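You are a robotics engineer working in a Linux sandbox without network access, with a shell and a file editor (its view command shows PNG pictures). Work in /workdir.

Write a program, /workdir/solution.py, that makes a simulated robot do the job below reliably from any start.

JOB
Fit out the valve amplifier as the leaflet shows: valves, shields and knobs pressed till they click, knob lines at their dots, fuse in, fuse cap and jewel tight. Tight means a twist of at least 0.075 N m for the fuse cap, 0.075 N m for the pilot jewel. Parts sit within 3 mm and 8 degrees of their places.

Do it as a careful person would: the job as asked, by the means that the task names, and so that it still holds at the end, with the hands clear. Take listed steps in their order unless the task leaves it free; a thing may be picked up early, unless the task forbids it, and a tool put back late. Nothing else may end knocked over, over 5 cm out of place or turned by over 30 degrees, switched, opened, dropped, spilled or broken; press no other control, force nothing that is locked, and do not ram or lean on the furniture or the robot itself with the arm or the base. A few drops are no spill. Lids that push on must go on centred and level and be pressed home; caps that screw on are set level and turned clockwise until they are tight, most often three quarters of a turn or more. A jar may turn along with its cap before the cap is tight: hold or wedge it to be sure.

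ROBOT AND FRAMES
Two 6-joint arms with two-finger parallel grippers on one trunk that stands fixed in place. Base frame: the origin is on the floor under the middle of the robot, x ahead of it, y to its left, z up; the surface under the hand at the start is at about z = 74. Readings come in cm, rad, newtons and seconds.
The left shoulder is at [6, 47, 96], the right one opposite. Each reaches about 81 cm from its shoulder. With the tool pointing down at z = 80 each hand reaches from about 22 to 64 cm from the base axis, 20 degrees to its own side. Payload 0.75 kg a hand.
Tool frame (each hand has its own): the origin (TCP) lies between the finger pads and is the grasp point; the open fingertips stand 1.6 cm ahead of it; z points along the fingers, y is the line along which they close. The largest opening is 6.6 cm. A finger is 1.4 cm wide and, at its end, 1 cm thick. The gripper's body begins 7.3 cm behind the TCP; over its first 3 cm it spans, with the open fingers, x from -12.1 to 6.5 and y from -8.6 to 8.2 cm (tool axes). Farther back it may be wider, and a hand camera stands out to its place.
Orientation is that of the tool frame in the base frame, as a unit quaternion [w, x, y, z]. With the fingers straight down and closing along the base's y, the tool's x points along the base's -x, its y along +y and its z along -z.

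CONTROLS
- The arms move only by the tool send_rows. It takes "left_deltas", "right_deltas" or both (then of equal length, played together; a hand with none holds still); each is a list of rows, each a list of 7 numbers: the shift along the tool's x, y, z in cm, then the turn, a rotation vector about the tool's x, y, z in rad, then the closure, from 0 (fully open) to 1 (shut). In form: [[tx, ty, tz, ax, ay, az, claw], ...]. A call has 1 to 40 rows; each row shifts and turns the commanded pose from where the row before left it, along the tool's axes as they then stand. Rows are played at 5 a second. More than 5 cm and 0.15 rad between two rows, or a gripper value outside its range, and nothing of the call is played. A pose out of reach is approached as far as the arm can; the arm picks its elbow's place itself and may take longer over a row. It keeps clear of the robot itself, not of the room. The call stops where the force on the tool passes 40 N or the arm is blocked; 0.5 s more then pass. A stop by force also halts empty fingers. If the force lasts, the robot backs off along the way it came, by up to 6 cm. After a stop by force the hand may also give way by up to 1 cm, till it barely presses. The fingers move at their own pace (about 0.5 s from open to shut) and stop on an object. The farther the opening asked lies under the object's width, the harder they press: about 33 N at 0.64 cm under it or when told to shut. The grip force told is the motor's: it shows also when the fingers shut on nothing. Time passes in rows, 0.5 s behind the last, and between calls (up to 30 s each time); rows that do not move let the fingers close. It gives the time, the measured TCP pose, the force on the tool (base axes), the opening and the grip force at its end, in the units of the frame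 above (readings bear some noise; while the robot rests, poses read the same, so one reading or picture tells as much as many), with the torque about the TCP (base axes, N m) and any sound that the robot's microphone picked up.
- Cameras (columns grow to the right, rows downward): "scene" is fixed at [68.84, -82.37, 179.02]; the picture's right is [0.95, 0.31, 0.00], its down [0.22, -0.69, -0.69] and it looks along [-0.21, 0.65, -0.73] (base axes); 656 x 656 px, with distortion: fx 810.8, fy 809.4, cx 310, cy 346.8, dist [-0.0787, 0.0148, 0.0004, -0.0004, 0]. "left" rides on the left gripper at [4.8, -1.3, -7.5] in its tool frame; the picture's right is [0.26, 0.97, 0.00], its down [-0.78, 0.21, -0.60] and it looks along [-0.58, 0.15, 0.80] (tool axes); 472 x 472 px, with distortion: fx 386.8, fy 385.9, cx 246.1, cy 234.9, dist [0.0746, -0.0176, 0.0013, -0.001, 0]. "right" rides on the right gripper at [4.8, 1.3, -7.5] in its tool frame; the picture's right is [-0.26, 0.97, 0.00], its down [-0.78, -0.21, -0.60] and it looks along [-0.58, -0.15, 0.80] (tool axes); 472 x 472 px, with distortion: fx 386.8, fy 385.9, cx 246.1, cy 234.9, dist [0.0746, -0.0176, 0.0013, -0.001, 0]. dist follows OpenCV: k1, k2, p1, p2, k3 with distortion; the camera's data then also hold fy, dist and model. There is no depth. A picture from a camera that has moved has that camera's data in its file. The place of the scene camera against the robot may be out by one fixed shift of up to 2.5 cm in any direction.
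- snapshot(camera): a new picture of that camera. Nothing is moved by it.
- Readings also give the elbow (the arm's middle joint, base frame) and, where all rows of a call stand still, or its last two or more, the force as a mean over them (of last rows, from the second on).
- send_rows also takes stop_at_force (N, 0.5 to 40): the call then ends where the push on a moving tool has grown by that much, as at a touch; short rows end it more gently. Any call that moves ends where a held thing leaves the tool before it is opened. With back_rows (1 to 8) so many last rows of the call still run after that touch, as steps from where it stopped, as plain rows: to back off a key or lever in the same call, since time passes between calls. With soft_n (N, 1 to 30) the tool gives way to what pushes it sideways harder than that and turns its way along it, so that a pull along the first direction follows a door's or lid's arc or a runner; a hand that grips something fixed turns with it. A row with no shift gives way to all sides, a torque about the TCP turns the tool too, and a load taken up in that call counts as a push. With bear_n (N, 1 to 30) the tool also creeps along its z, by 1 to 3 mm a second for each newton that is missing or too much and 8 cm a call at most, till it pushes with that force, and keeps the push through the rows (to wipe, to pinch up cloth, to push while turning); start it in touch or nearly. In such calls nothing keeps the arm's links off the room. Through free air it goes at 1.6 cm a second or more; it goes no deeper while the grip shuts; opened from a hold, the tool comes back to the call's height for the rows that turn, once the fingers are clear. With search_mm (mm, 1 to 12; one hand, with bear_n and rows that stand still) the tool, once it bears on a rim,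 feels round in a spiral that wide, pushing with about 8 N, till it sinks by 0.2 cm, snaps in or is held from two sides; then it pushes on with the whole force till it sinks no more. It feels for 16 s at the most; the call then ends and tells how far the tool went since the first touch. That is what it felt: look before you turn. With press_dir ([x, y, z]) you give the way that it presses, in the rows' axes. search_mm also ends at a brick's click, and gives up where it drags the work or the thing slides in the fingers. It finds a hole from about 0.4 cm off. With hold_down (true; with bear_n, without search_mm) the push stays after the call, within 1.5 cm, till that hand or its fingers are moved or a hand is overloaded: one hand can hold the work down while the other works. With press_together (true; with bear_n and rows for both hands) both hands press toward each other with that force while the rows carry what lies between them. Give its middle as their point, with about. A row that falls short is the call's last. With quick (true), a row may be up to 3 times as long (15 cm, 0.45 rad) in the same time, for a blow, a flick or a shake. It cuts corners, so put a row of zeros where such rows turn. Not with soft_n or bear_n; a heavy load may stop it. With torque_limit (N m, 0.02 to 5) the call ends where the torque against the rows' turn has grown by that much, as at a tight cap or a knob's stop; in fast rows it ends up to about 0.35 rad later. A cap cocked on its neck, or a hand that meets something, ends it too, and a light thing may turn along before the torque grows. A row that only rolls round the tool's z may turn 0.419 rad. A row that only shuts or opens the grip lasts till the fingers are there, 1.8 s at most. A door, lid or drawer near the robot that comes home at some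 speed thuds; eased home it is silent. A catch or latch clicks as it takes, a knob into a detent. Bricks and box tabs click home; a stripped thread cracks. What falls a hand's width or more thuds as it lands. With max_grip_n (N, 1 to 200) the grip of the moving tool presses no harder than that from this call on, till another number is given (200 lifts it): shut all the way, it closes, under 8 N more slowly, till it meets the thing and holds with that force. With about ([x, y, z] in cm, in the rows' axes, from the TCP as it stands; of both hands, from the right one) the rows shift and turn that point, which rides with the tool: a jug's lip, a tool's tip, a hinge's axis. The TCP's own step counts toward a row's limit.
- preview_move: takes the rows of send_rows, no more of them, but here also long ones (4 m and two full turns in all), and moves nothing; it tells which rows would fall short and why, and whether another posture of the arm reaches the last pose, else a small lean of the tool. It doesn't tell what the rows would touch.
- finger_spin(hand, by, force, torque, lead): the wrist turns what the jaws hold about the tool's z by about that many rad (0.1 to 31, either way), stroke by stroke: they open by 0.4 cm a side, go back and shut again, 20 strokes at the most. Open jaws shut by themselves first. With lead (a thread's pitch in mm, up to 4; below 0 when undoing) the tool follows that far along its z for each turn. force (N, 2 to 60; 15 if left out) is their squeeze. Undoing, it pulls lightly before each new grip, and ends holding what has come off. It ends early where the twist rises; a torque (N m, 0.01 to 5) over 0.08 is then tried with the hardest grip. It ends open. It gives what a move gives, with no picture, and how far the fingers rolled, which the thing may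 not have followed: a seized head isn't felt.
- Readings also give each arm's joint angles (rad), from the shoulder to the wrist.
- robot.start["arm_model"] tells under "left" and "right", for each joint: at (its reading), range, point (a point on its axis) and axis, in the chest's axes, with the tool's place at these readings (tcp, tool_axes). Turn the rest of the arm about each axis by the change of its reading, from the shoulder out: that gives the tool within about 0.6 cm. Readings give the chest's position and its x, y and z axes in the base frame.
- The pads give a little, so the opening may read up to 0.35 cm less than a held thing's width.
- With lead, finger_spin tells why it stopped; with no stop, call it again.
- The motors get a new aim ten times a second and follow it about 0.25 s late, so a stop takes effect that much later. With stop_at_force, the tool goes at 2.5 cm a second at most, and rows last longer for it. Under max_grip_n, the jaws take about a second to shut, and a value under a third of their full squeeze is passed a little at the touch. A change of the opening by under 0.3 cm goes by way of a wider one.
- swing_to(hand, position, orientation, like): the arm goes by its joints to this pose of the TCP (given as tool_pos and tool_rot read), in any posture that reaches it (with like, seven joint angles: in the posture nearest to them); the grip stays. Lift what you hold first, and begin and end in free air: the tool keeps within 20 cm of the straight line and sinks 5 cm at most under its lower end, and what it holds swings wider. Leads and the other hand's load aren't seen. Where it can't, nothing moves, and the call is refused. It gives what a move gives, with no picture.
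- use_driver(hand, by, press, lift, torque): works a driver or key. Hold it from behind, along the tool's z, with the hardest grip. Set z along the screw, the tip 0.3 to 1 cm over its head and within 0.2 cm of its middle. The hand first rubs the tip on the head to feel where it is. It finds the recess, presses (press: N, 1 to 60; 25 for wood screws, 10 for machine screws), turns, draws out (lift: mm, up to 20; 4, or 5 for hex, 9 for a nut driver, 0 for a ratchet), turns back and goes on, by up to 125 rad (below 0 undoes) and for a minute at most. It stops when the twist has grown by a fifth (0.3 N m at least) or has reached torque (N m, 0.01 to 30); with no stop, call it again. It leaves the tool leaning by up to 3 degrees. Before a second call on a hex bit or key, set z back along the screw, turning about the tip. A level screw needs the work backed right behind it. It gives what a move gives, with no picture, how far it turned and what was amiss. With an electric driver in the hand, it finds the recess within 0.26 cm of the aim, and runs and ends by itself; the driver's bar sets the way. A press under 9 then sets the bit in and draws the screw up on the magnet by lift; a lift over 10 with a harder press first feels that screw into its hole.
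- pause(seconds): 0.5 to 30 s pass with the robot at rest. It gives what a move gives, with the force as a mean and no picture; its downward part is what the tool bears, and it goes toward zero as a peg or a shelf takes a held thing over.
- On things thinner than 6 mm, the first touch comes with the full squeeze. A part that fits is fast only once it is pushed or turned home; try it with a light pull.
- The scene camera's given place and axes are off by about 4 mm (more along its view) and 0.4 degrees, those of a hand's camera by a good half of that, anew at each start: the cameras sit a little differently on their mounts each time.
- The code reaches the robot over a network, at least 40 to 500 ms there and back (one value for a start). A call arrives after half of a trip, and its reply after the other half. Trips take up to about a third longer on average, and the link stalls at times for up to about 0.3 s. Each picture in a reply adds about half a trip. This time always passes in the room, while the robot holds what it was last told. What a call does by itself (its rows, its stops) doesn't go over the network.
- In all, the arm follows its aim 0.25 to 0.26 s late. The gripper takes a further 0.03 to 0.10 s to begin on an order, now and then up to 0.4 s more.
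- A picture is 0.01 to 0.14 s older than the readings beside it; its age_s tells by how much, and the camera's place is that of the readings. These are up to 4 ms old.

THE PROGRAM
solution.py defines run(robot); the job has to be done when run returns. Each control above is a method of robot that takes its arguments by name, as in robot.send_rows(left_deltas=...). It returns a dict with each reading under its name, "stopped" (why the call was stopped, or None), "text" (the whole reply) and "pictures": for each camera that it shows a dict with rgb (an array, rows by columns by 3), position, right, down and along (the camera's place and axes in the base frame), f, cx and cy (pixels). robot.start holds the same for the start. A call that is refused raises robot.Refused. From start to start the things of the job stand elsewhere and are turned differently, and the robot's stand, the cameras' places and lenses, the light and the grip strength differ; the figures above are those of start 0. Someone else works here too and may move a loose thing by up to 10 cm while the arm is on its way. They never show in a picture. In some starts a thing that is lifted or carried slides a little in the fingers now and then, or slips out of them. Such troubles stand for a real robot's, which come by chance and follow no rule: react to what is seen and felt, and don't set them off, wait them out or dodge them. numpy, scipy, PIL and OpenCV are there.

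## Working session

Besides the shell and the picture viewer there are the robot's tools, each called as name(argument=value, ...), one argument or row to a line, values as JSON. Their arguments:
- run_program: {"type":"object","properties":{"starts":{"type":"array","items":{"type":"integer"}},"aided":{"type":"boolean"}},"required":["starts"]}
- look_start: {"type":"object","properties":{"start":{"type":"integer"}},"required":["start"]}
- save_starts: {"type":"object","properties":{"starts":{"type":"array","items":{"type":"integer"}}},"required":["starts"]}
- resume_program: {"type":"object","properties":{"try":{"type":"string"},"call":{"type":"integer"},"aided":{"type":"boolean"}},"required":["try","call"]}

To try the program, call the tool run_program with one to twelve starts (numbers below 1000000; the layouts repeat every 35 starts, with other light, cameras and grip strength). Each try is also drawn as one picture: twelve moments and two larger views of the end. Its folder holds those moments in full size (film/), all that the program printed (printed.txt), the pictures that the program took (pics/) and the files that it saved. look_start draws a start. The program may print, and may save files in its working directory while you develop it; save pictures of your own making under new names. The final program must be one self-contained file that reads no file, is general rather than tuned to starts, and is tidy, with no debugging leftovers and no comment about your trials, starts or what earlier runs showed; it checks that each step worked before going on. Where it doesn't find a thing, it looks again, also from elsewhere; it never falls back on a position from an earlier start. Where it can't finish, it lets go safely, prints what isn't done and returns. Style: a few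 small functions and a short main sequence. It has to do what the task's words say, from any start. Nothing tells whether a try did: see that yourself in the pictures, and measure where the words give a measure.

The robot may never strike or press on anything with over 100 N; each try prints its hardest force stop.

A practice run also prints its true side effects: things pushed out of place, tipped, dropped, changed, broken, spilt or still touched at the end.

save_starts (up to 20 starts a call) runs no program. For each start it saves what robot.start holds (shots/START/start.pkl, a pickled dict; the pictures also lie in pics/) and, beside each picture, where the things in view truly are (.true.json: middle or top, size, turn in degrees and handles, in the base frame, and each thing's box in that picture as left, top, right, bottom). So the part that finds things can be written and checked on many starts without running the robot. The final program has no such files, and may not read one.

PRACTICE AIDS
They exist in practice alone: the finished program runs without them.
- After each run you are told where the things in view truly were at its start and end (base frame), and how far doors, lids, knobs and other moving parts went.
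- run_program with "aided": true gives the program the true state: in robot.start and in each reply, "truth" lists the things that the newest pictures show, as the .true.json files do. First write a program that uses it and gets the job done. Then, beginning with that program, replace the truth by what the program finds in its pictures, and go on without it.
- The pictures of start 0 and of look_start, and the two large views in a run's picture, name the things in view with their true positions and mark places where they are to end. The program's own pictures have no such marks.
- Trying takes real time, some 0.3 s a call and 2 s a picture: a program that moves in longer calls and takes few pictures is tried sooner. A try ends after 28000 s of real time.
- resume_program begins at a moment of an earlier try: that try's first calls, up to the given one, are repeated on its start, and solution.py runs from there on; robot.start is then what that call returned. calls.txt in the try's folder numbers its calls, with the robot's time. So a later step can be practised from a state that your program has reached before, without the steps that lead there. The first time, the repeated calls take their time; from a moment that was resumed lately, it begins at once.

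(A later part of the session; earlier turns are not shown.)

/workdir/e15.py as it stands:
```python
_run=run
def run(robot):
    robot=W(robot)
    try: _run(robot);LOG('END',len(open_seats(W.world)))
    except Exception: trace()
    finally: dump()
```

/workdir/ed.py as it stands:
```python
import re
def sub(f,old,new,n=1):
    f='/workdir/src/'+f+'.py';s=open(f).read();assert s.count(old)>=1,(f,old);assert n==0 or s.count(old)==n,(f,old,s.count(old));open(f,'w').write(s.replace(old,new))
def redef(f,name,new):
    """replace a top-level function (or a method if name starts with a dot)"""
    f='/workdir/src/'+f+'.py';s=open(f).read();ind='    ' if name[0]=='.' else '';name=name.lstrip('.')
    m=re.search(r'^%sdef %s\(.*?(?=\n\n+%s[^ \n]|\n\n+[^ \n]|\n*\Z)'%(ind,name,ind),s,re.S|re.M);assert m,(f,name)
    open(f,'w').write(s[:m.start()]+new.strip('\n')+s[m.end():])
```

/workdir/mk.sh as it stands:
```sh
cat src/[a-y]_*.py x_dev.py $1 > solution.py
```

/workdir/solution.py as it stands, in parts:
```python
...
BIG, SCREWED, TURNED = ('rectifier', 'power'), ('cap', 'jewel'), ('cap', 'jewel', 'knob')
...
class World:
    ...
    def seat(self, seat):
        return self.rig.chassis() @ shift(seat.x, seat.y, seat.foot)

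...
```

```bash
cd /workdir; for s in 77 66; do grep -v '  f \| pic ' runs/054_start$s/log.txt | cut -c1-150; echo; done; grep -v '  f \| pic ' runs/051_start66/log.txt | sed -n 1,14p | cut -c1-150; grep -v '  f ' runs/053_start99/log.txt | grep -A14 'peck 17' | cut -c1-140; grep -A14 'peck 0 -0,0,11' runs/053_start99/log.txt | head -3;  grep -B8 'peck 0 -0,0,11' runs/053_start99/log.txt | head -9
```

```text
[52 25s] leads [-0.22 -0.22  0.17]
[52 25s] found {} [('pow', 0.35), ('pre', 0.29), ('rec', 0.28), ('jew', 0.28)]
[52 25s] CHECKPOINT s
[52 25s] ===== 0 rectifier
[52 31s] aside power True
[58 31s] locate 0.40 0.0 e-3,0,1 t0/0
[61 31s] sight 0.28 lead 0.00 [-1. -0. -0.] e-4,-0,1 t0/0
[65 31s] grip 2.78 skew 0 [ 0. -0. -0.] [-0.  0. -0.]
[67 32s] down [-12.   1.  -2.] lean 0
[70 33s] hold 0.32/0.32 [ 0.  1. -1.] e2,-2,-0 t1/0 L0
[73 34s] hold 0.31/0.31 [-0.  0. -0.] e2,-2,-0 t0/1 L0
[83 36s] route 20.0 l128/2.2L>r-52/7.6
[89 37s] locate 0.35 0.1 e-3,1,-1 t90/91
[89 37s] kind 0.18
[93 37s] sight 0.28 lead 0.00 [ 1. -1.  0.] e-2,0,-1 t90/91
[97 37s] grip 3.45 skew 38 [-0. -0. -0.] [-1. -1.  0.]
[98 37s] drag [-4.9  4.9  0. ] 3.45
[100 37s] TROUBLE the rectifier gave no firm hold where it lay
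[106 38s] chassis [-0.1 -0.1  0.1]
[106 40s] route 10.8 l120/4.2L>r-52/6.3
[111 41s] locate 0.35 2.8 e-2,1,-0 t90/91
[111 41s] kind 0.17
[111 43s] route 13.1 l128/4.2L>r-52/6.3
[115 44s] locate 0.35 0.0 e-2,0,-0 t90/91
[115 44s] kind 0.16
[119 44s] sight 0.29 lead 0.00 [ 2. -0. -1.] e0,0,-2 t90/91
[123 44s] grip 2.82 skew 20 [ 1. -1.  0.] [-2. -1.  0.]
[125 45s] down [ -6. -10.   1.] lean 0
[128 46s] hold 0.21/0.21 [-1.  0.  3.] e1,-0,2 t93/91 L0
[132 47s] hold 0.22/0.22 [-0.  0. -0.] e1,-1,3 t90/88 L0
[141 49s] route 5.9 r-52/6.3
[147 51s] locate 0.43 0.4 e-1,-2,0 t90/91
[147 51s] kind 0.19
[151 51s] sight 0.38 lead 0.00 [-0.  2.  1.] e-1,0,1 t90/91
[157 51s] grip 2.79 skew 0 [ 1. -0.  0.] [1. 2. 1.]
[163 52s] hold 0.32/0.32 [ 0.  0. -1.] e-0,1,0 t1/2 L4
[166 54s] hold 0.32/0.32 [ 1. -0. -0.] e-0,1,0 t1/1 L2
[178 54s] HEARD snap
[179 54s] peck 0 0,-3,1 snap
[181 54s] CHECKPOINT s0
[181 54s] ===== 1 power
[181 54s] EXC   File "solution.py", line 1989, in fit_out     work_on(world, seat)   File "solution.py", line 2104, in wo     if all_.index(seat)>0: r

[48 28s] leads [-0.21 -0.2   0.15]
[48 28s] found {} [('pre', 0.28), ('pow', 0.41), ('rec', 0.31), ('pre', 0.29)]
[48 28s] CHECKPOINT s
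[48 28s] ===== 0 rectifier
[48 30s] route 14.9 l128/2.2L>r-52/7.6
[52 31s] locate 0.42 0.2 e-2,2,-2 t90/91
[52 31s] kind 0.16
[56 32s] sight 0.35 lead 0.00 [ 1. -0. -1.] e-1,1,-3 t90/91
[63 32s] grip 3.08 skew 0 [-0.  0.  0.] [-0. -1. -0.]
[64 32s] drag [-0.9 -0.2 -0.1] 3.08
[66 32s] TROUBLE the rectifier gave no firm hold where it lay
[72 32s] chassis [ 0.1 -0.2  0. ]
[72 34s] route 13.4 l128/4.2L>r-52/7.6
[77 35s] locate 0.43 0.3 e-1,2,-1 t90/91
[77 35s] kind 0.16
[81 36s] sight 0.35 lead 0.00 [ 0. -0. -2.] e-1,2,-3 t90/91
[86 36s] grip 2.86 skew 20 [-0.  0.  0.] [ 0. -0.  0.]
[88 36s] down [-19.  -2.  -0.] lean 0
[91 37s] hold 0.19/0.19 [ 1. -2. -1.] e-0,-3,3 t88/91 L0
[94 38s] hold 0.21/0.21 [-0.  0. -0.] e-0,-3,4 t90/93 L0
[104 38s] route 5.8 r-52/6.3
[110 40s] locate 0.41 0.3 e-3,-3,1 t90/91
[110 40s] kind 0.15
[114 40s] sight 0.45 lead 0.00 [ 1. -1.  0.] e-2,-3,1 t90/91
[119 40s] grip 2.83 skew 0 [ 1. -1.  0.] [0. 0. 0.]
[122 40s] STOP stopped in row 7 (right hand): the held thing left the tool; the commanded pose is now the measured one
[123 40s] TROUBLE the arm was stopped on its way
[129 40s] chassis [-0.3  0.2  0.1]
[138 44s] leads [-0.16  0.    0.16]
[138 44s] searched {} [('preamp', np.float64(0.29), 'e-1,1,0 t0/0'), ('rectifier', np.float64(0.41), 'e-2,-2,-0 t90/91')]
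[138 48s] route 6.8 r-52/6.3
[144 49s] locate 0.40 0.1 e-3,-2,-0 t90/91
[144 50s] kind 0.17
[148 50s] sight 0.44 lead 0.00 [ 1. -2.  1.] e-1,-5,1 t90/91
[152 50s] grip 2.82 skew 0 [-1.  0. -1.] [-0.  0.  0.]
[158 51s] hold 0.29/0.29 [0. 1. 2.] e-1,-0,3 t1/1 L4
[161 52s] hold 0.31/0.31 [ 0. -0. -0.] e-1,-1,4 t0/0 L2
[173 52s] HEARD snap
[174 52s] peck 0 0,-2,4 snap
[176 52s] CHECKPOINT s0
[176 52s] ===== 1 power
[176 52s] EXC   File "solution.py", line 1989, in fit_out     work_on(world, seat)   File "solution.py", line 2104, in wo     if all_.index(seat)>0: r

[48 43s] leads [-0.19 -0.21  0.16]
[48 43s] found {} [('pow', 0.39), ('rec', 0.3), ('pre', 0.28), ('pre', 0.28)]
[48 43s] CHECKPOINT s
[48 43s] ===== 0 rectifier
[48 45s] route 14.3 l-105/2.2L>r-52/7.6
[54 47s] locate 0.49 0.2 None
[54 47s] kind 0.16
[57 47s] sight 0.44 lead 0.00 [-1. -1. -2.] None
[64 47s] grip 3.12 skew 0 [ 2.  1. -1.] [-1. -1.  1.]
[66 47s] down [-19.  -2.  -0.] lean 0
[67 48s] STOP stopped in row 13 (left hand): the held thing left the tool; the commanded pose is now the measured one
[68 48s] TROUBLE the arm was stopped on its way
[75 48s] chassis [ 0.4 -0.2  0. ]
[123 73s] leads [-0.18 -0.14 -0.25]
[473 84s] peck 17 -1,-3,11 
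[477 84s] pic 59 right [ 63. -20.  94.] [ 0.3  1.   0.7  0.9  0.8 -1.1] 0 []
[477 85s] hold 0.39/0.30 [-0. -0. -8.] None L0
[479 85s] pic 60 right [ 62. -18.  95.] [ 0.4  0.9  0.7  0.5  0.7 -0.6] 0 []
[479 86s] hold 0.37/0.37 [ 0.  1. -0.] None L0
[482 86s] pic 61 right [ 62. -18.  91.] [ 0.4  1.   0.8  0.5  0.6 -0.7] 0 []
[482 88s] hold 0.39/0.39 [ 0. -0.  0.] None L0
[494 88s] HEARD snap
[495 88s] peck 0 -1,-0,1 snap
[497 88s] CHECKPOINT s2
[497 88s] ===== 3 preamp
[497 92s] route 5.7 l0/3.9>r22/3.0
[500 92s] pic 62 left [28. 33. 98.] [ 0.5 -0.   2.2  0.1  0.9 -0.2] 0 []
[502 92s] pic 63 left [39. 14. 99.] [0.7 0.5 1.4 0.1 1.5 1.5] 0 []
[502 93s] locate 0.32 0.4 None
[260 82s] peck 0 -0,0,11 
[268 82s]   f 0.0 [ 0.4  0.1 11.8] F [8. 4. 2.] 
[269 82s]   f 3.0 [ 0.6  0.7 11.6] F [11.  4.  5.] 
[243 80s] pic 57 right [ 62. -18.  95.] [ 0.4  0.9  0.8  0.6  0.6 -0.7] 0 []
[243 81s] hold 0.31/0.31 [-1.  0.  4.] None L0
[246 81s] pic 58 right [ 62. -19.  90.] [ 0.4  0.9  1.   0.9  0.4 -1. ] 0 []
[246 82s] hold 0.32/0.32 [-0.  0.  1.] None L0
[256 82s]   f 0.0 [-0.8  1.8 11.9] F [2. 1. 3.] 
[257 82s]   f 3.0 [-0.6  1.3 12. ] F [-3. -1.  6.] 
[258 82s]   f 6.0 [-0.4  0.9 11.7] F [-6. -2. 10.] 
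[259 82s]   f 9.0 [-0.1  0.4 11.4] F [10.  5. 11.] 
[260 82s] peck 0 -0,0,11 
```

```bash
cd /workdir && export OMP_NUM_THREADS=1 && python - <<'E'
from ed import sub
sub('k_seat',"""    scale = 1.8 if seat.kind in BIG else 1.0  # a wide chamfer allows wide steps
""","""    scale, count = (1.8, 7) if seat.kind in BIG else (1.0, 18)  # a wide chamfer allows few and wide steps
""")
sub('k_seat',"    for k in range(18):\n","    for k in range(count):\n")
E
sh mk.sh e15.py && python -c "
import ast;ast.parse(open('solution.py').read());print('ok')"; tail -5 solution.py
```

```text
ok
def run(robot):
    robot=W(robot)
    try: _run(robot);LOG('END',len(open_seats(W.world)))
    except Exception: trace()
    finally: dump()
```

run_program(
  starts=[107,108,112,113,115,117,120,124,125,126,131,136],
  aided=false,
)

```text
start 107: the program ran to its end; ended at 2247 s after 1147 calls; force stops 0; side effects: none; picture: runs/055_start107/film.png
truly, at the start (base frame, cm): amplifier chassis middle [59.4, -26.3, 79.7], turned -46.0 degrees; glass fuse middle [43.1, -6.6, 76.0], turned -45.0 degrees; rectifier valve middle [57.3, -0.4, 79.1], turned -45.0 degrees; power valve middle [49.0, 18.9, 77.9], turned 23.0 degrees; power valve middle [56.5, 11.1, 77.9], turned 80.0 degrees; preamp valve middle [44.2, 13.0, 76.7], turned 90.0 degrees; valve shield middle [46.0, 4.1, 78.7], turned -45.0 degrees; preamp valve middle [46.5, -3.3, 77.6], turned -45.0 degrees; valve shield middle [49.9, 0.1, 78.7], turned -45.0 degrees; preamp valve middle [50.5, -7.2, 77.6], turned -45.0 degrees; valve shield middle [53.9, -3.8, 78.7], turned -45.0 degrees; pointer knob middle [32.4, -9.5, 76.4], turned -45.0 degrees; pointer knob middle [34.7, -18.7, 74.8],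 turned 156.0 degrees; pointer knob middle [37.8, -21.4, 74.8], turned 44.0 degrees; pointer knob middle [30.1, -1.9, 74.8], turned -116.0 degrees; pointer knob middle [39.7, -10.0, 76.4], turned -45.0 degrees
truly, at the end (base frame, cm): amplifier chassis middle [59.4, -26.3, 79.7], turned -46.0 degrees; glass fuse middle [51.4, -18.7, 81.2], turned -47.0 degrees; rectifier valve middle [60.5, -19.3, 84.4], turned -61.0 degrees; power valve middle [64.0, -22.8, 83.8], turned 83.0 degrees; power valve middle [67.4, -26.3, 83.7], turned 19.0 degrees; valve shield middle [56.6, -23.1, 82.9], turned -46.0 degrees; preamp valve middle [66.3, -33.2, 82.7], turned -76.0 degrees; valve shield middle [66.3, -33.2, 82.9], turned -61.0 degrees; preamp valve middle [61.5, -28.2, 82.7], turned -75.0 degrees; valve shield middle [61.5, -28.2, 82.9], turned -61.0 degrees; pointer knob middle [57.2, -32.4, 80.7], turned -46.0 degrees; pointer knob middle [63.4, -38.8, 80.7], turned -46.0 degrees; pointer knob middle [60.3, -35.6, 80.7], turned -46.0 degrees; pointer knob middle [54.0, -29.1, 80.7], turned -45.0 degrees; pointer knob middle [50.9, -25.9, 80.7], turned -46.0 degrees; fuse cap middle [51.4, -18.7, 82.1], turned -31.0 degrees
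the knob is not where it was thought to be; trying again

start 108: the program ran to its end; ended at 2895 s after 1457 calls; force stops 0; side effects: none; picture: runs/055_start108/film.png
truly, at the start (base frame, cm): amplifier chassis middle [56.3, -4.1, 79.7], turned -46.0 degrees; glass fuse middle [39.6, 18.1, 76.0], turned -45.0 degrees; rectifier valve middle [57.3, 20.2, 78.6], turned 118.0 degrees; power valve middle [45.8, 32.2, 78.4], turned -45.0 degrees; power valve middle [49.8, 28.3, 78.4], turned -45.0 degrees; preamp valve middle [42.1, 36.2, 76.7], turned 114.0 degrees; valve shield middle [42.4, 28.8, 78.7], turned -45.0 degrees; preamp valve middle [43.0, 21.5, 77.6], turned -45.0 degrees; valve shield middle [46.4, 24.9, 78.7], turned -45.0 degrees; preamp valve middle [47.0, 17.5, 77.6], turned -45.0 degrees; valve shield middle [50.3, 20.9, 78.7], turned -45.0 degrees; pointer knob middle [25.7, 19.0, 74.8], turned 127.0 degrees; pointer knob middle [32.7, 9.0, 76.4], turned 101.0 degrees; pointer knob middle [30.5, 1.0, 74.8], turned 6.0 degrees; pointer knob middle [27.4, 23.1, 74.8], turned -8.0 degrees; pointer knob middle [36.2, 14.7, 76.4], turned -45.0 degrees
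truly, at the end (base frame, cm): amplifier chassis middle [56.3, -4.1, 79.7], turned -46.0 degrees; rectifier valve middle [57.5, 2.9, 84.4], turned 102.0 degrees; power valve middle [60.9, -0.6, 83.8], turned -15.0 degrees; power valve middle [64.3, -4.2, 83.7], turned -105.0 degrees; valve shield middle [63.2, -11.0, 82.9], turned -91.0 degrees; valve shield middle [58.4, -6.0, 82.9], turned -76.0 degrees; valve shield middle [53.5, -1.0, 82.9], turned -31.0 degrees; pointer knob middle [60.3, -16.6, 80.7], turned -44.0 degrees; pointer knob middle [54.0, -10.2, 80.7], turned -47.0 degrees; pointer knob middle [47.8, -3.7, 80.7], turned -46.0 degrees; pointer knob middle [57.2, -13.4, 80.7], turned -45.0 degrees; pointer knob middle [50.9, -6.9, 80.7], turned -46.0 degrees; fuse cap middle [48.3, 3.5, 82.1], turned -77.0 degrees; pilot jewel middle [44.3, -0.1, 80.9], turned 1.0 degrees; valve rack middle [41.3, 19.7, 74.8], turned -45.0 degrees

start 112: the program ran to its end; ended at 2451 s after 1271 calls; force stops 0; side effects: none; picture: runs/055_start112/film.png
truly, at the start (base frame, cm): amplifier chassis middle [58.9, -20.7, 79.7], turned -44.0 degrees; glass fuse middle [46.7, 4.0, 76.0], turned -45.0 degrees; rectifier valve middle [70.1, 14.3, 75.5], turned 119.0 degrees; power valve middle [48.4, 25.3, 77.9], turned 79.0 degrees; power valve middle [56.9, 14.1, 78.4], turned -45.0 degrees; preamp valve middle [40.0, 20.4, 76.7], turned 155.0 degrees; valve shield middle [49.5, 14.7, 78.7], turned -45.0 degrees; preamp valve middle [50.1, 7.4, 77.6], turned -45.0 degrees; valve shield middle [53.5, 10.7, 78.7], turned -45.0 degrees; preamp valve middle [54.0, 3.4, 77.6], turned -45.0 degrees; valve shield middle [57.4, 6.8,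 78.7], turned -45.0 degrees; pointer knob middle [32.7, 6.7, 74.8], turned -84.0 degrees; pointer knob middle [34.4, -3.8, 74.8], turned 28.0 degrees; pointer knob middle [37.2, -7.6, 74.8], turned 148.0 degrees; pointer knob middle [34.7, 13.8, 74.8], turned 39.0 degrees; pointer knob middle [43.3, 0.6, 76.4], turned -45.0 degrees
truly, at the end (base frame, cm): amplifier chassis middle [58.9, -20.7, 79.7], turned -44.0 degrees; glass fuse middle [50.7, -13.3, 81.2], turned -61.0 degrees; rectifier valve middle [59.9, -13.6, 84.4], turned -79.0 degrees; power valve middle [66.9, -20.5, 83.8], turned 50.0 degrees; power valve middle [63.5, -17.1, 83.8], turned -88.0 degrees; preamp valve middle [56.0, -17.6, 82.7], turned 125.0 degrees; valve shield middle [56.0, -17.6, 82.9], turned -76.0 degrees; preamp valve middle [61.0, -22.5, 82.7], turned -76.0 degrees; valve shield middle [61.0, -22.5, 82.9], turned -106.0 degrees; preamp valve middle [66.0, -27.4, 82.7], turned -65.0 degrees; valve shield middle [66.0, -27.4, 82.9], turned -105.0 degrees; pointer knob middle [56.8, -26.8, 80.7], turned -45.0 degrees; pointer knob middle [60.1, -30.0, 80.7], turned -46.0 degrees; pointer knob middle [53.6, -23.7, 80.7], turned -45.0 degrees; pointer knob middle [50.4, -20.5, 80.7], turned -44.0 degrees; pointer knob middle [63.3, -33.1, 80.7], turned -43.0 degrees
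the rectifier gave no firm hold where it lay; trying again

start 113: the program ran to its end; ended at 2525 s after 1393 calls; force stops 0; side effects: none; picture: runs/055_start113/film.png
truly, at the start (base frame, cm): amplifier chassis middle [59.4, -21.9, 79.7], turned -44.0 degrees; glass fuse middle [43.1, 0.4, 76.0], turned -45.0 degrees; rectifier valve middle [65.1, 8.4, 78.6], turned -120.0 degrees; power valve middle [49.4, 14.6, 78.4], turned -45.0 degrees; power valve middle [68.2, 14.5, 77.9], turned 3.0 degrees; preamp valve middle [42.6, 7.8, 77.6], turned -45.0 degrees; valve shield middle [46.0, 11.2, 78.7], turned -45.0 degrees; preamp valve middle [46.5, 3.8, 77.6], turned -45.0 degrees; valve shield middle [49.9, 7.2, 78.7], turned -45.0 degrees; preamp valve middle [50.5, -0.1, 77.6], turned -45.0 degrees; valve shield middle [53.9, 3.3, 78.7], turned -45.0 degrees; pointer knob middle [30.1, 3.8, 74.8], turned -176.0 degrees; pointer knob middle [34.0, -10.3, 74.8], turned -172.0 degrees; pointer knob middle [37.2, -14.4, 74.8], turned -78.0 degrees; pointer knob middle [35.8, 1.0, 76.4], turned -45.0 degrees; pointer knob middle [39.7, -3.0, 76.4], turned -45.0 degrees
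truly, at the end (base frame, cm): amplifier chassis middle [59.2, -21.9, 79.7], turned -43.0 degrees; rectifier valve middle [60.1, -15.1, 84.6], turned -164.0 degrees; power valve middle [63.8, -18.2, 83.7], turned -44.0 degrees; power valve middle [67.2, -21.6, 83.8], turned 88.0 degrees; preamp valve middle [56.3, -18.9, 82.7], turned -56.0 degrees; valve shield middle [56.3, -18.9, 82.9], turned -27.0 degrees; preamp valve middle [61.4, -23.7, 82.7], turned -59.0 degrees; valve shield middle [61.4, -23.7, 82.9], turned -42.0 degrees; preamp valve middle [66.5, -28.5, 82.7], turned -60.0 degrees; valve shield middle [66.5, -28.5, 82.9], turned -43.0 degrees; pointer knob middle [57.2, -28.1, 80.7], turned -43.0 degrees; pointer knob middle [60.5, -31.2, 80.7], turned -44.0 degrees; pointer knob middle [50.7, -21.9, 80.7], turned -43.0 degrees; pointer knob middle [63.8, -34.3, 80.7], turned -43.0 degrees; pointer knob middle [54.0, -25.0, 80.7], turned -43.0 degrees; fuse cap middle [51.0, -14.7, 82.1], turned -28.0 degrees
the fingers came off the jewel; trying again
the fingers came off the jewel; trying again
the fingers came off the jewel; trying again

start 115: the program ran to its end; ended at 2612 s after 1362 calls; force stops 0; side effects: none; picture: runs/055_start115/film.png
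truly, at the start (base frame, cm): amplifier chassis middle [55.0, -11.1, 79.7], turned -53.0 degrees; glass fuse middle [39.6, 11.0, 76.0], turned -45.0 degrees; rectifier valve middle [61.7, 23.2, 75.5], turned -41.0 degrees; power valve middle [45.8, 25.2, 78.4], turned -45.0 degrees; power valve middle [49.8, 21.2, 78.4], turned -45.0 degrees; preamp valve middle [39.0, 18.4, 77.6], turned -45.0 degrees; valve shield middle [42.4, 21.8, 78.7], turned -45.0 degrees; preamp valve middle [43.0, 14.4, 77.6], turned -45.0 degrees; valve shield middle [46.4, 17.8, 78.7], turned -45.0 degrees; preamp valve middle [47.0, 10.5, 77.6], turned -45.0 degrees; valve shield middle [60.0, 8.9, 77.1], turned 111.0 degrees; pointer knob middle [28.9, 8.2, 76.4], turned -45.0 degrees; pointer knob middle [32.8, 4.2, 76.4], turned -45.0 degrees; pointer knob middle [36.8, 0.3, 76.4], turned -45.0 degrees; pointer knob middle [32.2, 11.6, 76.4], turned -45.0 degrees; pointer knob middle [36.2, 7.6, 76.4], turned -45.0 degrees
truly, at the end (base frame, cm): amplifier chassis middle [55.0, -11.1, 79.7], turned -53.0 degrees; rectifier valve middle [57.1, -4.2, 84.5], turned 120.0 degrees; power valve middle [63.0, -12.1, 83.7], turned -38.0 degrees; power valve middle [60.2, -8.3, 83.8], turned -68.0 degrees; valve shield middle [56.9, -13.2, 82.9], turned -83.0 degrees; valve shield middle [52.7, -7.6, 82.9], turned -83.0 degrees; valve shield middle [61.0, -18.8, 82.9], turned 57.0 degrees; pointer knob middle [54.7, -20.4, 80.7], turned -53.0 degrees; pointer knob middle [52.1, -16.8, 80.7], turned -52.0 degrees; pointer knob middle [46.7, -9.6, 80.7], turned -53.0 degrees; pointer knob middle [57.4, -24.0, 80.7], turned -52.0 degrees; pointer knob middle [49.4, -13.2, 80.7], turned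 -52.0 degrees; fuse cap middle [48.2, -2.5, 82.1], turned -54.0 degrees; pilot jewel middle [43.7, -5.6, 80.9], turned -41.0 degrees; valve rack middle [41.1, 12.6, 74.8], turned -45.0 degrees
the cap is not where it was thought to be; trying again

start 117: the program ran to its end; ended at 3477 s after 1701 calls; force stops 0; side effects: none; picture: runs/055_start117/film.png
truly, at the start (base frame, cm): amplifier chassis middle [62.7, -16.1, 79.7], turned -43.0 degrees; glass fuse middle [46.7, 4.0, 76.0], turned -45.0 degrees; rectifier valve middle [67.6, 16.6, 75.5], turned -50.0 degrees; power valve middle [48.2, 24.5, 77.9], turned 106.0 degrees; power valve middle [56.9, 14.1, 78.4], turned -45.0 degrees; preamp valve middle [40.5, 19.5, 76.7], turned -16.0 degrees; valve shield middle [49.5, 14.7, 78.7], turned -45.0 degrees; preamp valve middle [50.1, 7.4, 77.6], turned -45.0 degrees; valve shield middle [53.5, 10.7, 78.7], turned -45.0 degrees; preamp valve middle [54.0, 3.4, 77.6], turned -45.0 degrees; valve shield middle [57.4, 6.8, 78.7], turned -45.0 degrees; pointer knob middle [34.3, -6.2, 74.8], turned 12.0 degrees; pointer knob middle [39.9, -2.8, 76.4], turned -45.0 degrees; pointer knob middle [41.9, -14.8, 74.8], turned 10.0 degrees; pointer knob middle [33.7, 6.7, 74.8], turned -86.0 degrees; pointer knob middle [43.3, 0.6, 76.4], turned -45.0 degrees
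truly, at the end (base frame, cm): amplifier chassis middle [62.5, -16.3, 79.7], turned -42.0 degrees; rectifier valve middle [63.1, -9.1, 84.5], turned 115.0 degrees; power valve middle [66.9, -12.4, 83.8], turned 125.0 degrees; power valve middle [70.5, -15.7, 83.7], turned -53.0 degrees; preamp valve middle [59.5, -13.3, 82.7], turned -73.0 degrees; valve shield middle [59.5, -13.3, 82.9], turned -72.0 degrees; preamp valve middle [64.7, -18.0, 82.7], turned -83.0 degrees; valve shield middle [64.7, -18.0, 82.9], turned -101.0 degrees; preamp valve middle [69.8, -22.7, 82.7], turned -9.0 degrees; valve shield middle [69.9, -22.7, 82.9], turned -58.0 degrees; pointer knob middle [57.3, -19.5, 80.7], turned -43.0 degrees; pointer knob middle [64.0, -25.5, 80.7], turned -41.0 degrees; pointer knob middle [54.0, -16.5, 80.7], turned -41.0 degrees; pointer knob middle [60.7, -22.5, 80.7], turned -42.0 degrees; pointer knob middle [67.4, -28.5, 80.7], turned -40.0 degrees; fuse cap middle [54.0, -9.2, 82.1], turned -28.0 degrees
the hand did not get to its place; trying again
the rectifier gave no firm hold where it lay; trying again
no free way; trying again
no free way; trying again
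the fingers came off the jewel; trying again
the fingers came off the jewel; trying again
the fingers came off the jewel; trying again
the knob is not where it was thought to be; trying again

start 120: the program ran to its end; ended at 3243 s after 1645 calls; force stops 0; side effects: none; picture: runs/055_start120/film.png
truly, at the start (base frame, cm): amplifier chassis middle [54.7, -11.8, 79.7], turned -39.0 degrees; glass fuse middle [39.6, 11.0, 76.0], turned -45.0 degrees; rectifier valve middle [62.7, 11.4, 75.7], turned 46.0 degrees; power valve middle [39.5, 31.3, 77.9], turned 9.0 degrees; power valve middle [67.4, 21.9, 77.9], turned 117.0 degrees; preamp valve middle [35.1, 24.5, 76.7], turned 102.0 degrees; valve shield middle [42.4, 21.8, 78.7], turned -45.0 degrees; preamp valve middle [43.0, 14.4, 77.6], turned -45.0 degrees; valve shield middle [46.4, 17.8, 78.7], turned -45.0 degrees; preamp valve middle [46.9, 10.5, 77.6], turned -45.0 degrees; valve shield middle [50.3, 13.9, 78.7], turned -45.0 degrees; pointer knob middle [25.9, 8.3, 76.4], turned 130.0 degrees; pointer knob middle [28.3, 0.7, 74.8], turned -120.0 degrees; pointer knob middle [36.8, 0.3, 76.4], turned -45.0 degrees; pointer knob middle [32.2, 11.6, 76.4], turned -45.0 degrees; pointer knob middle [36.2, 7.6, 76.4], turned -45.0 degrees
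truly, at the end (base frame, cm): amplifier chassis middle [54.6, -11.9, 79.7], turned -39.0 degrees; rectifier valve middle [54.9, -4.7, 84.4], turned 26.0 degrees; power valve middle [58.8, -7.8, 83.7], turned 29.0 degrees; power valve middle [62.6, -10.8, 83.7], turned 78.0 degrees; valve shield middle [62.3, -17.8, 82.9], turned -116.0 degrees; valve shield middle [56.9, -13.4, 82.9], turned -84.0 degrees; valve shield middle [51.4, -9.1, 82.9], turned -69.0 degrees; pointer knob middle [60.1, -23.8, 80.7], turned -39.0 degrees; pointer knob middle [53.1, -18.1, 80.7], turned -40.0 degrees; pointer knob middle [46.1, -12.5, 80.7], turned -38.0 degrees; pointer knob middle [49.6, -15.3, 80.7], turned -37.0 degrees; pointer knob middle [56.6, -20.9, 80.7], turned -38.0 degrees; fuse cap middle [45.7, -5.3, 82.1], turned -24.0 degrees; pilot jewel middle [42.2, -9.4, 80.9], turned 6.0 degrees; valve rack middle [41.0, 12.3, 74.8], turned -45.0 degrees
the hand finds no room at the power; trying again
the fingers came off the jewel; trying again
the fingers came off the jewel; trying again
the fingers came off the jewel; trying again

start 124: the program ran to its end; ended at 2619 s after 1281 calls; force stops 0; side effects: none; picture: runs/055_start124/film.png
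truly, at the start (base frame, cm): amplifier chassis middle [53.2, -19.0, 79.7], turned -49.0 degrees; glass fuse middle [39.6, 4.0, 76.0], turned -45.0 degrees; rectifier valve middle [62.1, 9.1, 78.6], turned -162.0 degrees; power valve middle [44.9, 28.6, 75.6], turned 8.0 degrees; power valve middle [49.8, 14.1, 78.4], turned -45.0 degrees; preamp valve middle [39.0, 11.3, 77.6], turned -45.0 degrees; valve shield middle [42.4, 14.7, 78.7], turned -45.0 degrees; preamp valve middle [43.0, 7.4, 77.6], turned -45.0 degrees; valve shield middle [46.4, 10.7, 78.7], turned -45.0 degrees; preamp valve middle [47.0, 3.4, 77.6], turned -45.0 degrees; valve shield middle [50.3, 6.8, 78.7], turned -45.0 degrees; pointer knob middle [25.4, 5.0, 74.8], turned 144.0 degrees; pointer knob middle [30.4, -6.8, 74.8], turned -126.0 degrees; pointer knob middle [36.8, -6.8, 76.4], turned -45.0 degrees; pointer knob middle [32.2, 4.5, 76.4], turned -45.0 degrees; pointer knob middle [36.2, 0.6, 76.4], turned -45.0 degrees
truly, at the end (base frame, cm): amplifier chassis middle [53.2, -19.0, 79.7], turned -49.0 degrees; rectifier valve middle [54.9, -12.2, 84.4], turned 163.0 degrees; power valve middle [61.2, -19.5, 83.7], turned -36.0 degrees; power valve middle [58.1, -15.9, 83.8], turned -94.0 degrees; preamp valve middle [50.6, -15.7, 82.7], turned -64.0 degrees; valve shield middle [55.2, -21.0, 82.9], turned -35.0 degrees; preamp valve middle [55.2, -21.0, 82.7], turned -79.0 degrees; valve shield middle [50.6, -15.7, 82.9], turned -34.0 degrees; preamp valve middle [59.7, -26.4, 82.7], turned -50.0 degrees; valve shield middle [59.7, -26.4, 82.9], turned -34.0 degrees; pointer knob middle [53.5, -28.4, 80.7], turned -51.0 degrees; pointer knob middle [56.5, -31.8, 80.7],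 turned -50.0 degrees; pointer knob middle [47.7, -21.5, 80.7], turned -49.0 degrees; pointer knob middle [44.8, -18.1, 80.7], turned -50.0 degrees; pointer knob middle [50.6, -24.9, 80.7], turned -48.0 degrees; fuse cap middle [45.7, -11.0, 82.1], turned -27.0 degrees

start 125: the program ran to its end; ended at 3109 s after 1636 calls; force stops 0; side effects: none; picture: runs/055_start125/film.png
truly, at the start (base frame, cm): amplifier chassis middle [59.7, -26.3, 79.7], turned -45.0 degrees; glass fuse middle [46.7, -3.1, 76.0], turned -45.0 degrees; rectifier valve middle [64.6, -2.7, 78.6], turned -125.0 degrees; power valve middle [58.4, 18.5, 75.6], turned 120.0 degrees; power valve middle [64.7, 12.5, 75.6], turned -50.0 degrees; preamp valve middle [46.1, 4.2, 77.6], turned -45.0 degrees; valve shield middle [49.5, 7.6, 78.7], turned -45.0 degrees; preamp valve middle [50.1, 0.3, 77.6], turned -45.0 degrees; valve shield middle [53.5, 3.7, 78.7], turned -45.0 degrees; preamp valve middle [54.0, -3.7, 77.6], turned -45.0 degrees; valve shield middle [57.4, -0.3, 78.7], turned -45.0 degrees; pointer knob middle [34.2, -6.5, 76.4], turned 56.0 degrees; pointer knob middle [34.5, -14.3, 74.8], turned 36.0 degrees; pointer knob middle [38.1, -18.4, 74.8], turned -3.0 degrees; pointer knob middle [33.4, 3.4, 74.8], turned -168.0 degrees; pointer knob middle [43.3, -6.5, 76.4], turned -45.0 degrees
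truly, at the end (base frame, cm): amplifier chassis middle [59.4, -26.4, 79.7], turned -43.0 degrees; rectifier valve middle [60.4, -19.3, 84.4], turned 104.0 degrees; power valve middle [63.9, -22.7, 83.8], turned -173.0 degrees; power valve middle [67.4, -26.1, 83.7], turned 93.0 degrees; valve shield middle [61.6, -28.2, 82.9], turned -56.0 degrees; valve shield middle [56.5, -23.4, 82.9], turned -57.0 degrees; preamp valve middle [66.7, -33.0, 82.7], turned -44.0 degrees; valve shield middle [66.7, -33.0, 82.9], turned -73.0 degrees; pointer knob middle [57.5, -32.6, 80.7], turned -44.0 degrees; pointer knob middle [60.8, -35.7, 80.7], turned -43.0 degrees; pointer knob middle [64.0, -38.8, 80.7], turned -45.0 degrees; pointer knob middle [50.9, -26.4, 80.7], turned -42.0 degrees; pointer knob middle [54.2, -29.5, 80.7], turned -42.0 degrees; fuse cap middle [51.2, -19.2, 82.1], turned 177.0 degrees; pilot jewel middle [47.3, -22.9, 80.9], turned 16.0 degrees
the power is not where it was thought to be; trying again
no way was found to take the fuse to its seat; trying again
no way was found to take the fuse to its seat; trying again
no way was found to take the fuse to its seat; trying again
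the fuse is not where it was thought to be; trying again
the fingers came off the jewel; trying again
the fingers came off the jewel; trying again
the fingers came off the jewel; trying again
the knob did not go in; trying again
the knob did not go in; trying again

start 126: the program ran to its end; ended at 2795 s after 1371 calls; force stops 0; side effects: none; picture: runs/055_start126/film.png
truly, at the start (base frame, cm): amplifier chassis middle [62.2, -11.0, 79.7], turned -55.0 degrees; glass fuse middle [43.1, 7.5, 76.0], turned -45.0 degrees; rectifier valve middle [57.3, 13.7, 79.1], turned -45.0 degrees; power valve middle [50.6, 30.8, 77.9], turned -164.0 degrees; power valve middle [64.7, 24.1, 77.9], turned 99.0 degrees; preamp valve middle [42.6, 14.8, 77.6], turned -45.0 degrees; valve shield middle [37.7, 23.4, 77.1], turned -81.0 degrees; preamp valve middle [46.5, 10.9, 77.6], turned -45.0 degrees; valve shield middle [49.9, 14.3, 78.7], turned -45.0 degrees; preamp valve middle [50.5, 6.9, 77.6], turned -45.0 degrees; valve shield middle [53.9, 10.3, 78.7], turned -45.0 degrees; pointer knob middle [29.7, 1.0, 75.0], turned 147.0 degrees; pointer knob middle [32.3, 1.9, 76.4], turned -122.0 degrees; pointer knob middle [37.3, -7.1, 74.8], turned 32.0 degrees; pointer knob middle [31.9, 12.0, 74.8], turned 66.0 degrees; pointer knob middle [39.7, 4.1, 76.4], turned -45.0 degrees
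truly, at the end (base frame, cm): amplifier chassis middle [62.2, -11.0, 79.7], turned -55.0 degrees; rectifier valve middle [64.6, -4.3, 84.4], turned -133.0 degrees; power valve middle [67.3, -8.4, 83.7], turned 110.0 degrees; power valve middle [70.1, -12.3, 83.8], turned 28.0 degrees; preamp valve middle [59.9, -7.4, 82.7], turned -86.0 degrees; valve shield middle [63.9, -13.2, 82.9], turned -128.0 degrees; preamp valve middle [64.0, -13.2, 82.7], turned -69.0 degrees; valve shield middle [59.9, -7.5, 82.9], turned -100.0 degrees; preamp valve middle [68.0, -18.9, 82.7], turned -63.0 degrees; valve shield middle [67.9, -18.9, 82.9], turned -114.0 degrees; pointer knob middle [64.2, -24.0, 80.7], turned -55.0 degrees; pointer knob middle [61.6, -20.3, 80.7], turned -56.0 degrees; pointer knob middle [53.9, -9.3, 80.7], turned -56.0 degrees; pointer knob middle [59.0, -16.6, 80.7], turned -53.0 degrees; pointer knob middle [56.4, -12.9, 80.7], turned -54.0 degrees; fuse cap middle [55.6, -2.2, 82.1], turned -90.0 degrees

start 131: the program ran to its end; ended at 2453 s after 1153 calls; force stops 0; side effects: none; picture: runs/055_start131/film.png
truly, at the start (base frame, cm): amplifier chassis middle [66.2, -15.1, 79.7], turned -57.0 degrees; rectifier valve middle [60.8, 10.2, 79.1], turned -45.0 degrees; power valve middle [52.9, 18.1, 78.4], turned -45.0 degrees; power valve middle [56.9, 14.1, 78.4], turned -45.0 degrees; preamp valve middle [46.1, 11.3, 77.6], turned -45.0 degrees; valve shield middle [43.6, 22.5, 77.1], turned -140.0 degrees; preamp valve middle [50.1, 7.4, 77.6], turned -45.0 degrees; valve shield middle [53.5, 10.7, 78.7], turned -45.0 degrees; preamp valve middle [54.0, 3.4, 77.6], turned -45.0 degrees; valve shield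 middle [57.4, 6.8, 78.7], turned -45.0 degrees; pointer knob middle [31.8, 3.3, 74.8], turned -107.0 degrees; pointer knob middle [33.8, -6.2, 74.8], turned 110.0 degrees; pointer knob middle [38.4, -10.0, 74.8], turned 160.0 degrees; pointer knob middle [35.4, 9.9, 74.8], turned 61.0 degrees; pointer knob middle [43.3, 0.6, 76.4], turned -45.0 degrees; fuse cap middle [42.7, 7.9, 76.7], turned -45.0 degrees
truly, at the end (base frame, cm): amplifier chassis middle [66.2, -15.1, 79.7], turned -57.0 degrees; glass fuse middle [59.8, -6.1, 81.2], turned -59.0 degrees; rectifier valve middle [68.7, -8.5, 84.4], turned 1.0 degrees; power valve middle [71.4, -12.6, 83.7], turned -176.0 degrees; power valve middle [74.0, -16.7, 83.7], turned -69.0 degrees; preamp valve middle [64.0, -11.5, 82.7], turned -69.0 degrees; valve shield middle [64.0, -11.5, 82.9], turned -179.0 degrees; preamp valve middle [67.9, -17.4, 82.7], turned -72.0 degrees; valve shield middle [67.9, -17.4, 82.9], turned -102.0 degrees; preamp valve middle [71.7, -23.3, 82.7], turned -72.0 degrees; valve shield middle [71.7, -23.2, 82.9], turned -53.0 degrees; pointer knob middle [65.3, -24.4, 80.7], turned -55.0 degrees; pointer knob middle [57.9, -13.1, 80.7], turned -57.0 degrees; pointer knob middle [62.8, -20.6, 80.7], turned -58.0 degrees; pointer knob middle [60.4, -16.9, 80.7], turned -56.0 degrees; pointer knob middle [67.7, -28.2, 80.7], turned -56.0 degrees

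start 136: the program ran to its end; ended at 2980 s after 1428 calls; force stops 0; side effects: none; picture: runs/055_start136/film.png
truly, at the start (base frame, cm): amplifier chassis middle [63.8, -10.8, 79.7], turned -44.0 degrees; glass fuse middle [43.1, 7.5, 76.0], turned -45.0 degrees; rectifier valve middle [66.9, 19.1, 75.6], turned 113.0 degrees; power valve middle [50.5, 27.0, 77.9], turned -178.0 degrees; power valve middle [59.3, 24.5, 75.6], turned 131.0 degrees; preamp valve middle [36.7, 19.9, 76.7], turned 128.0 degrees; valve shield middle [42.1, 24.8, 77.1], turned -120.0 degrees; preamp valve middle [46.5, 10.9, 77.6], turned -45.0 degrees; valve shield middle [49.9, 14.3, 78.7], turned -45.0 degrees; preamp valve middle [50.5, 6.9, 77.6], turned -45.0 degrees; valve shield middle [53.9, 10.3, 78.7], turned -45.0 degrees; pointer knob middle [27.9, 1.8, 74.8], turned 132.0 degrees; pointer knob middle [30.8, -3.0, 74.8], turned -98.0 degrees; pointer knob middle [37.9, -7.8, 74.8], turned -141.0 degrees; pointer knob middle [35.8, 8.1, 76.4], turned -45.0 degrees; pointer knob middle [39.7, 4.1, 76.4], turned -45.0 degrees
truly, at the end (base frame, cm): amplifier chassis middle [63.8, -10.8, 79.7], turned -44.0 degrees; rectifier valve middle [64.9, -3.8, 84.5], turned 96.0 degrees; power valve middle [68.3, -7.3, 83.8], turned 76.0 degrees; power valve middle [71.8, -10.6, 83.7], turned 145.0 degrees; valve shield middle [60.9, -7.7, 82.9], turned 165.0 degrees; valve shield middle [70.9, -17.5, 82.9], turned -75.0 degrees; valve shield middle [65.9, -12.6, 82.9], turned -60.0 degrees; pointer knob middle [55.3, -10.6, 80.7], turned -44.0 degrees; pointer knob middle [64.9, -20.1, 80.7], turned -42.0 degrees; pointer knob middle [68.1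, -23.2, 80.7], turned -42.0 degrees; pointer knob middle [61.7, -16.9, 80.7], turned -46.0 degrees; pointer knob middle [58.5, -13.8, 80.7], turned -44.0 degrees; fuse cap middle [55.6, -3.4, 82.1], turned -30.0 degrees; pilot jewel middle [51.7, -7.1, 80.9], turned -3.0 degrees
the jewel is not where it was thought to be; trying again
```

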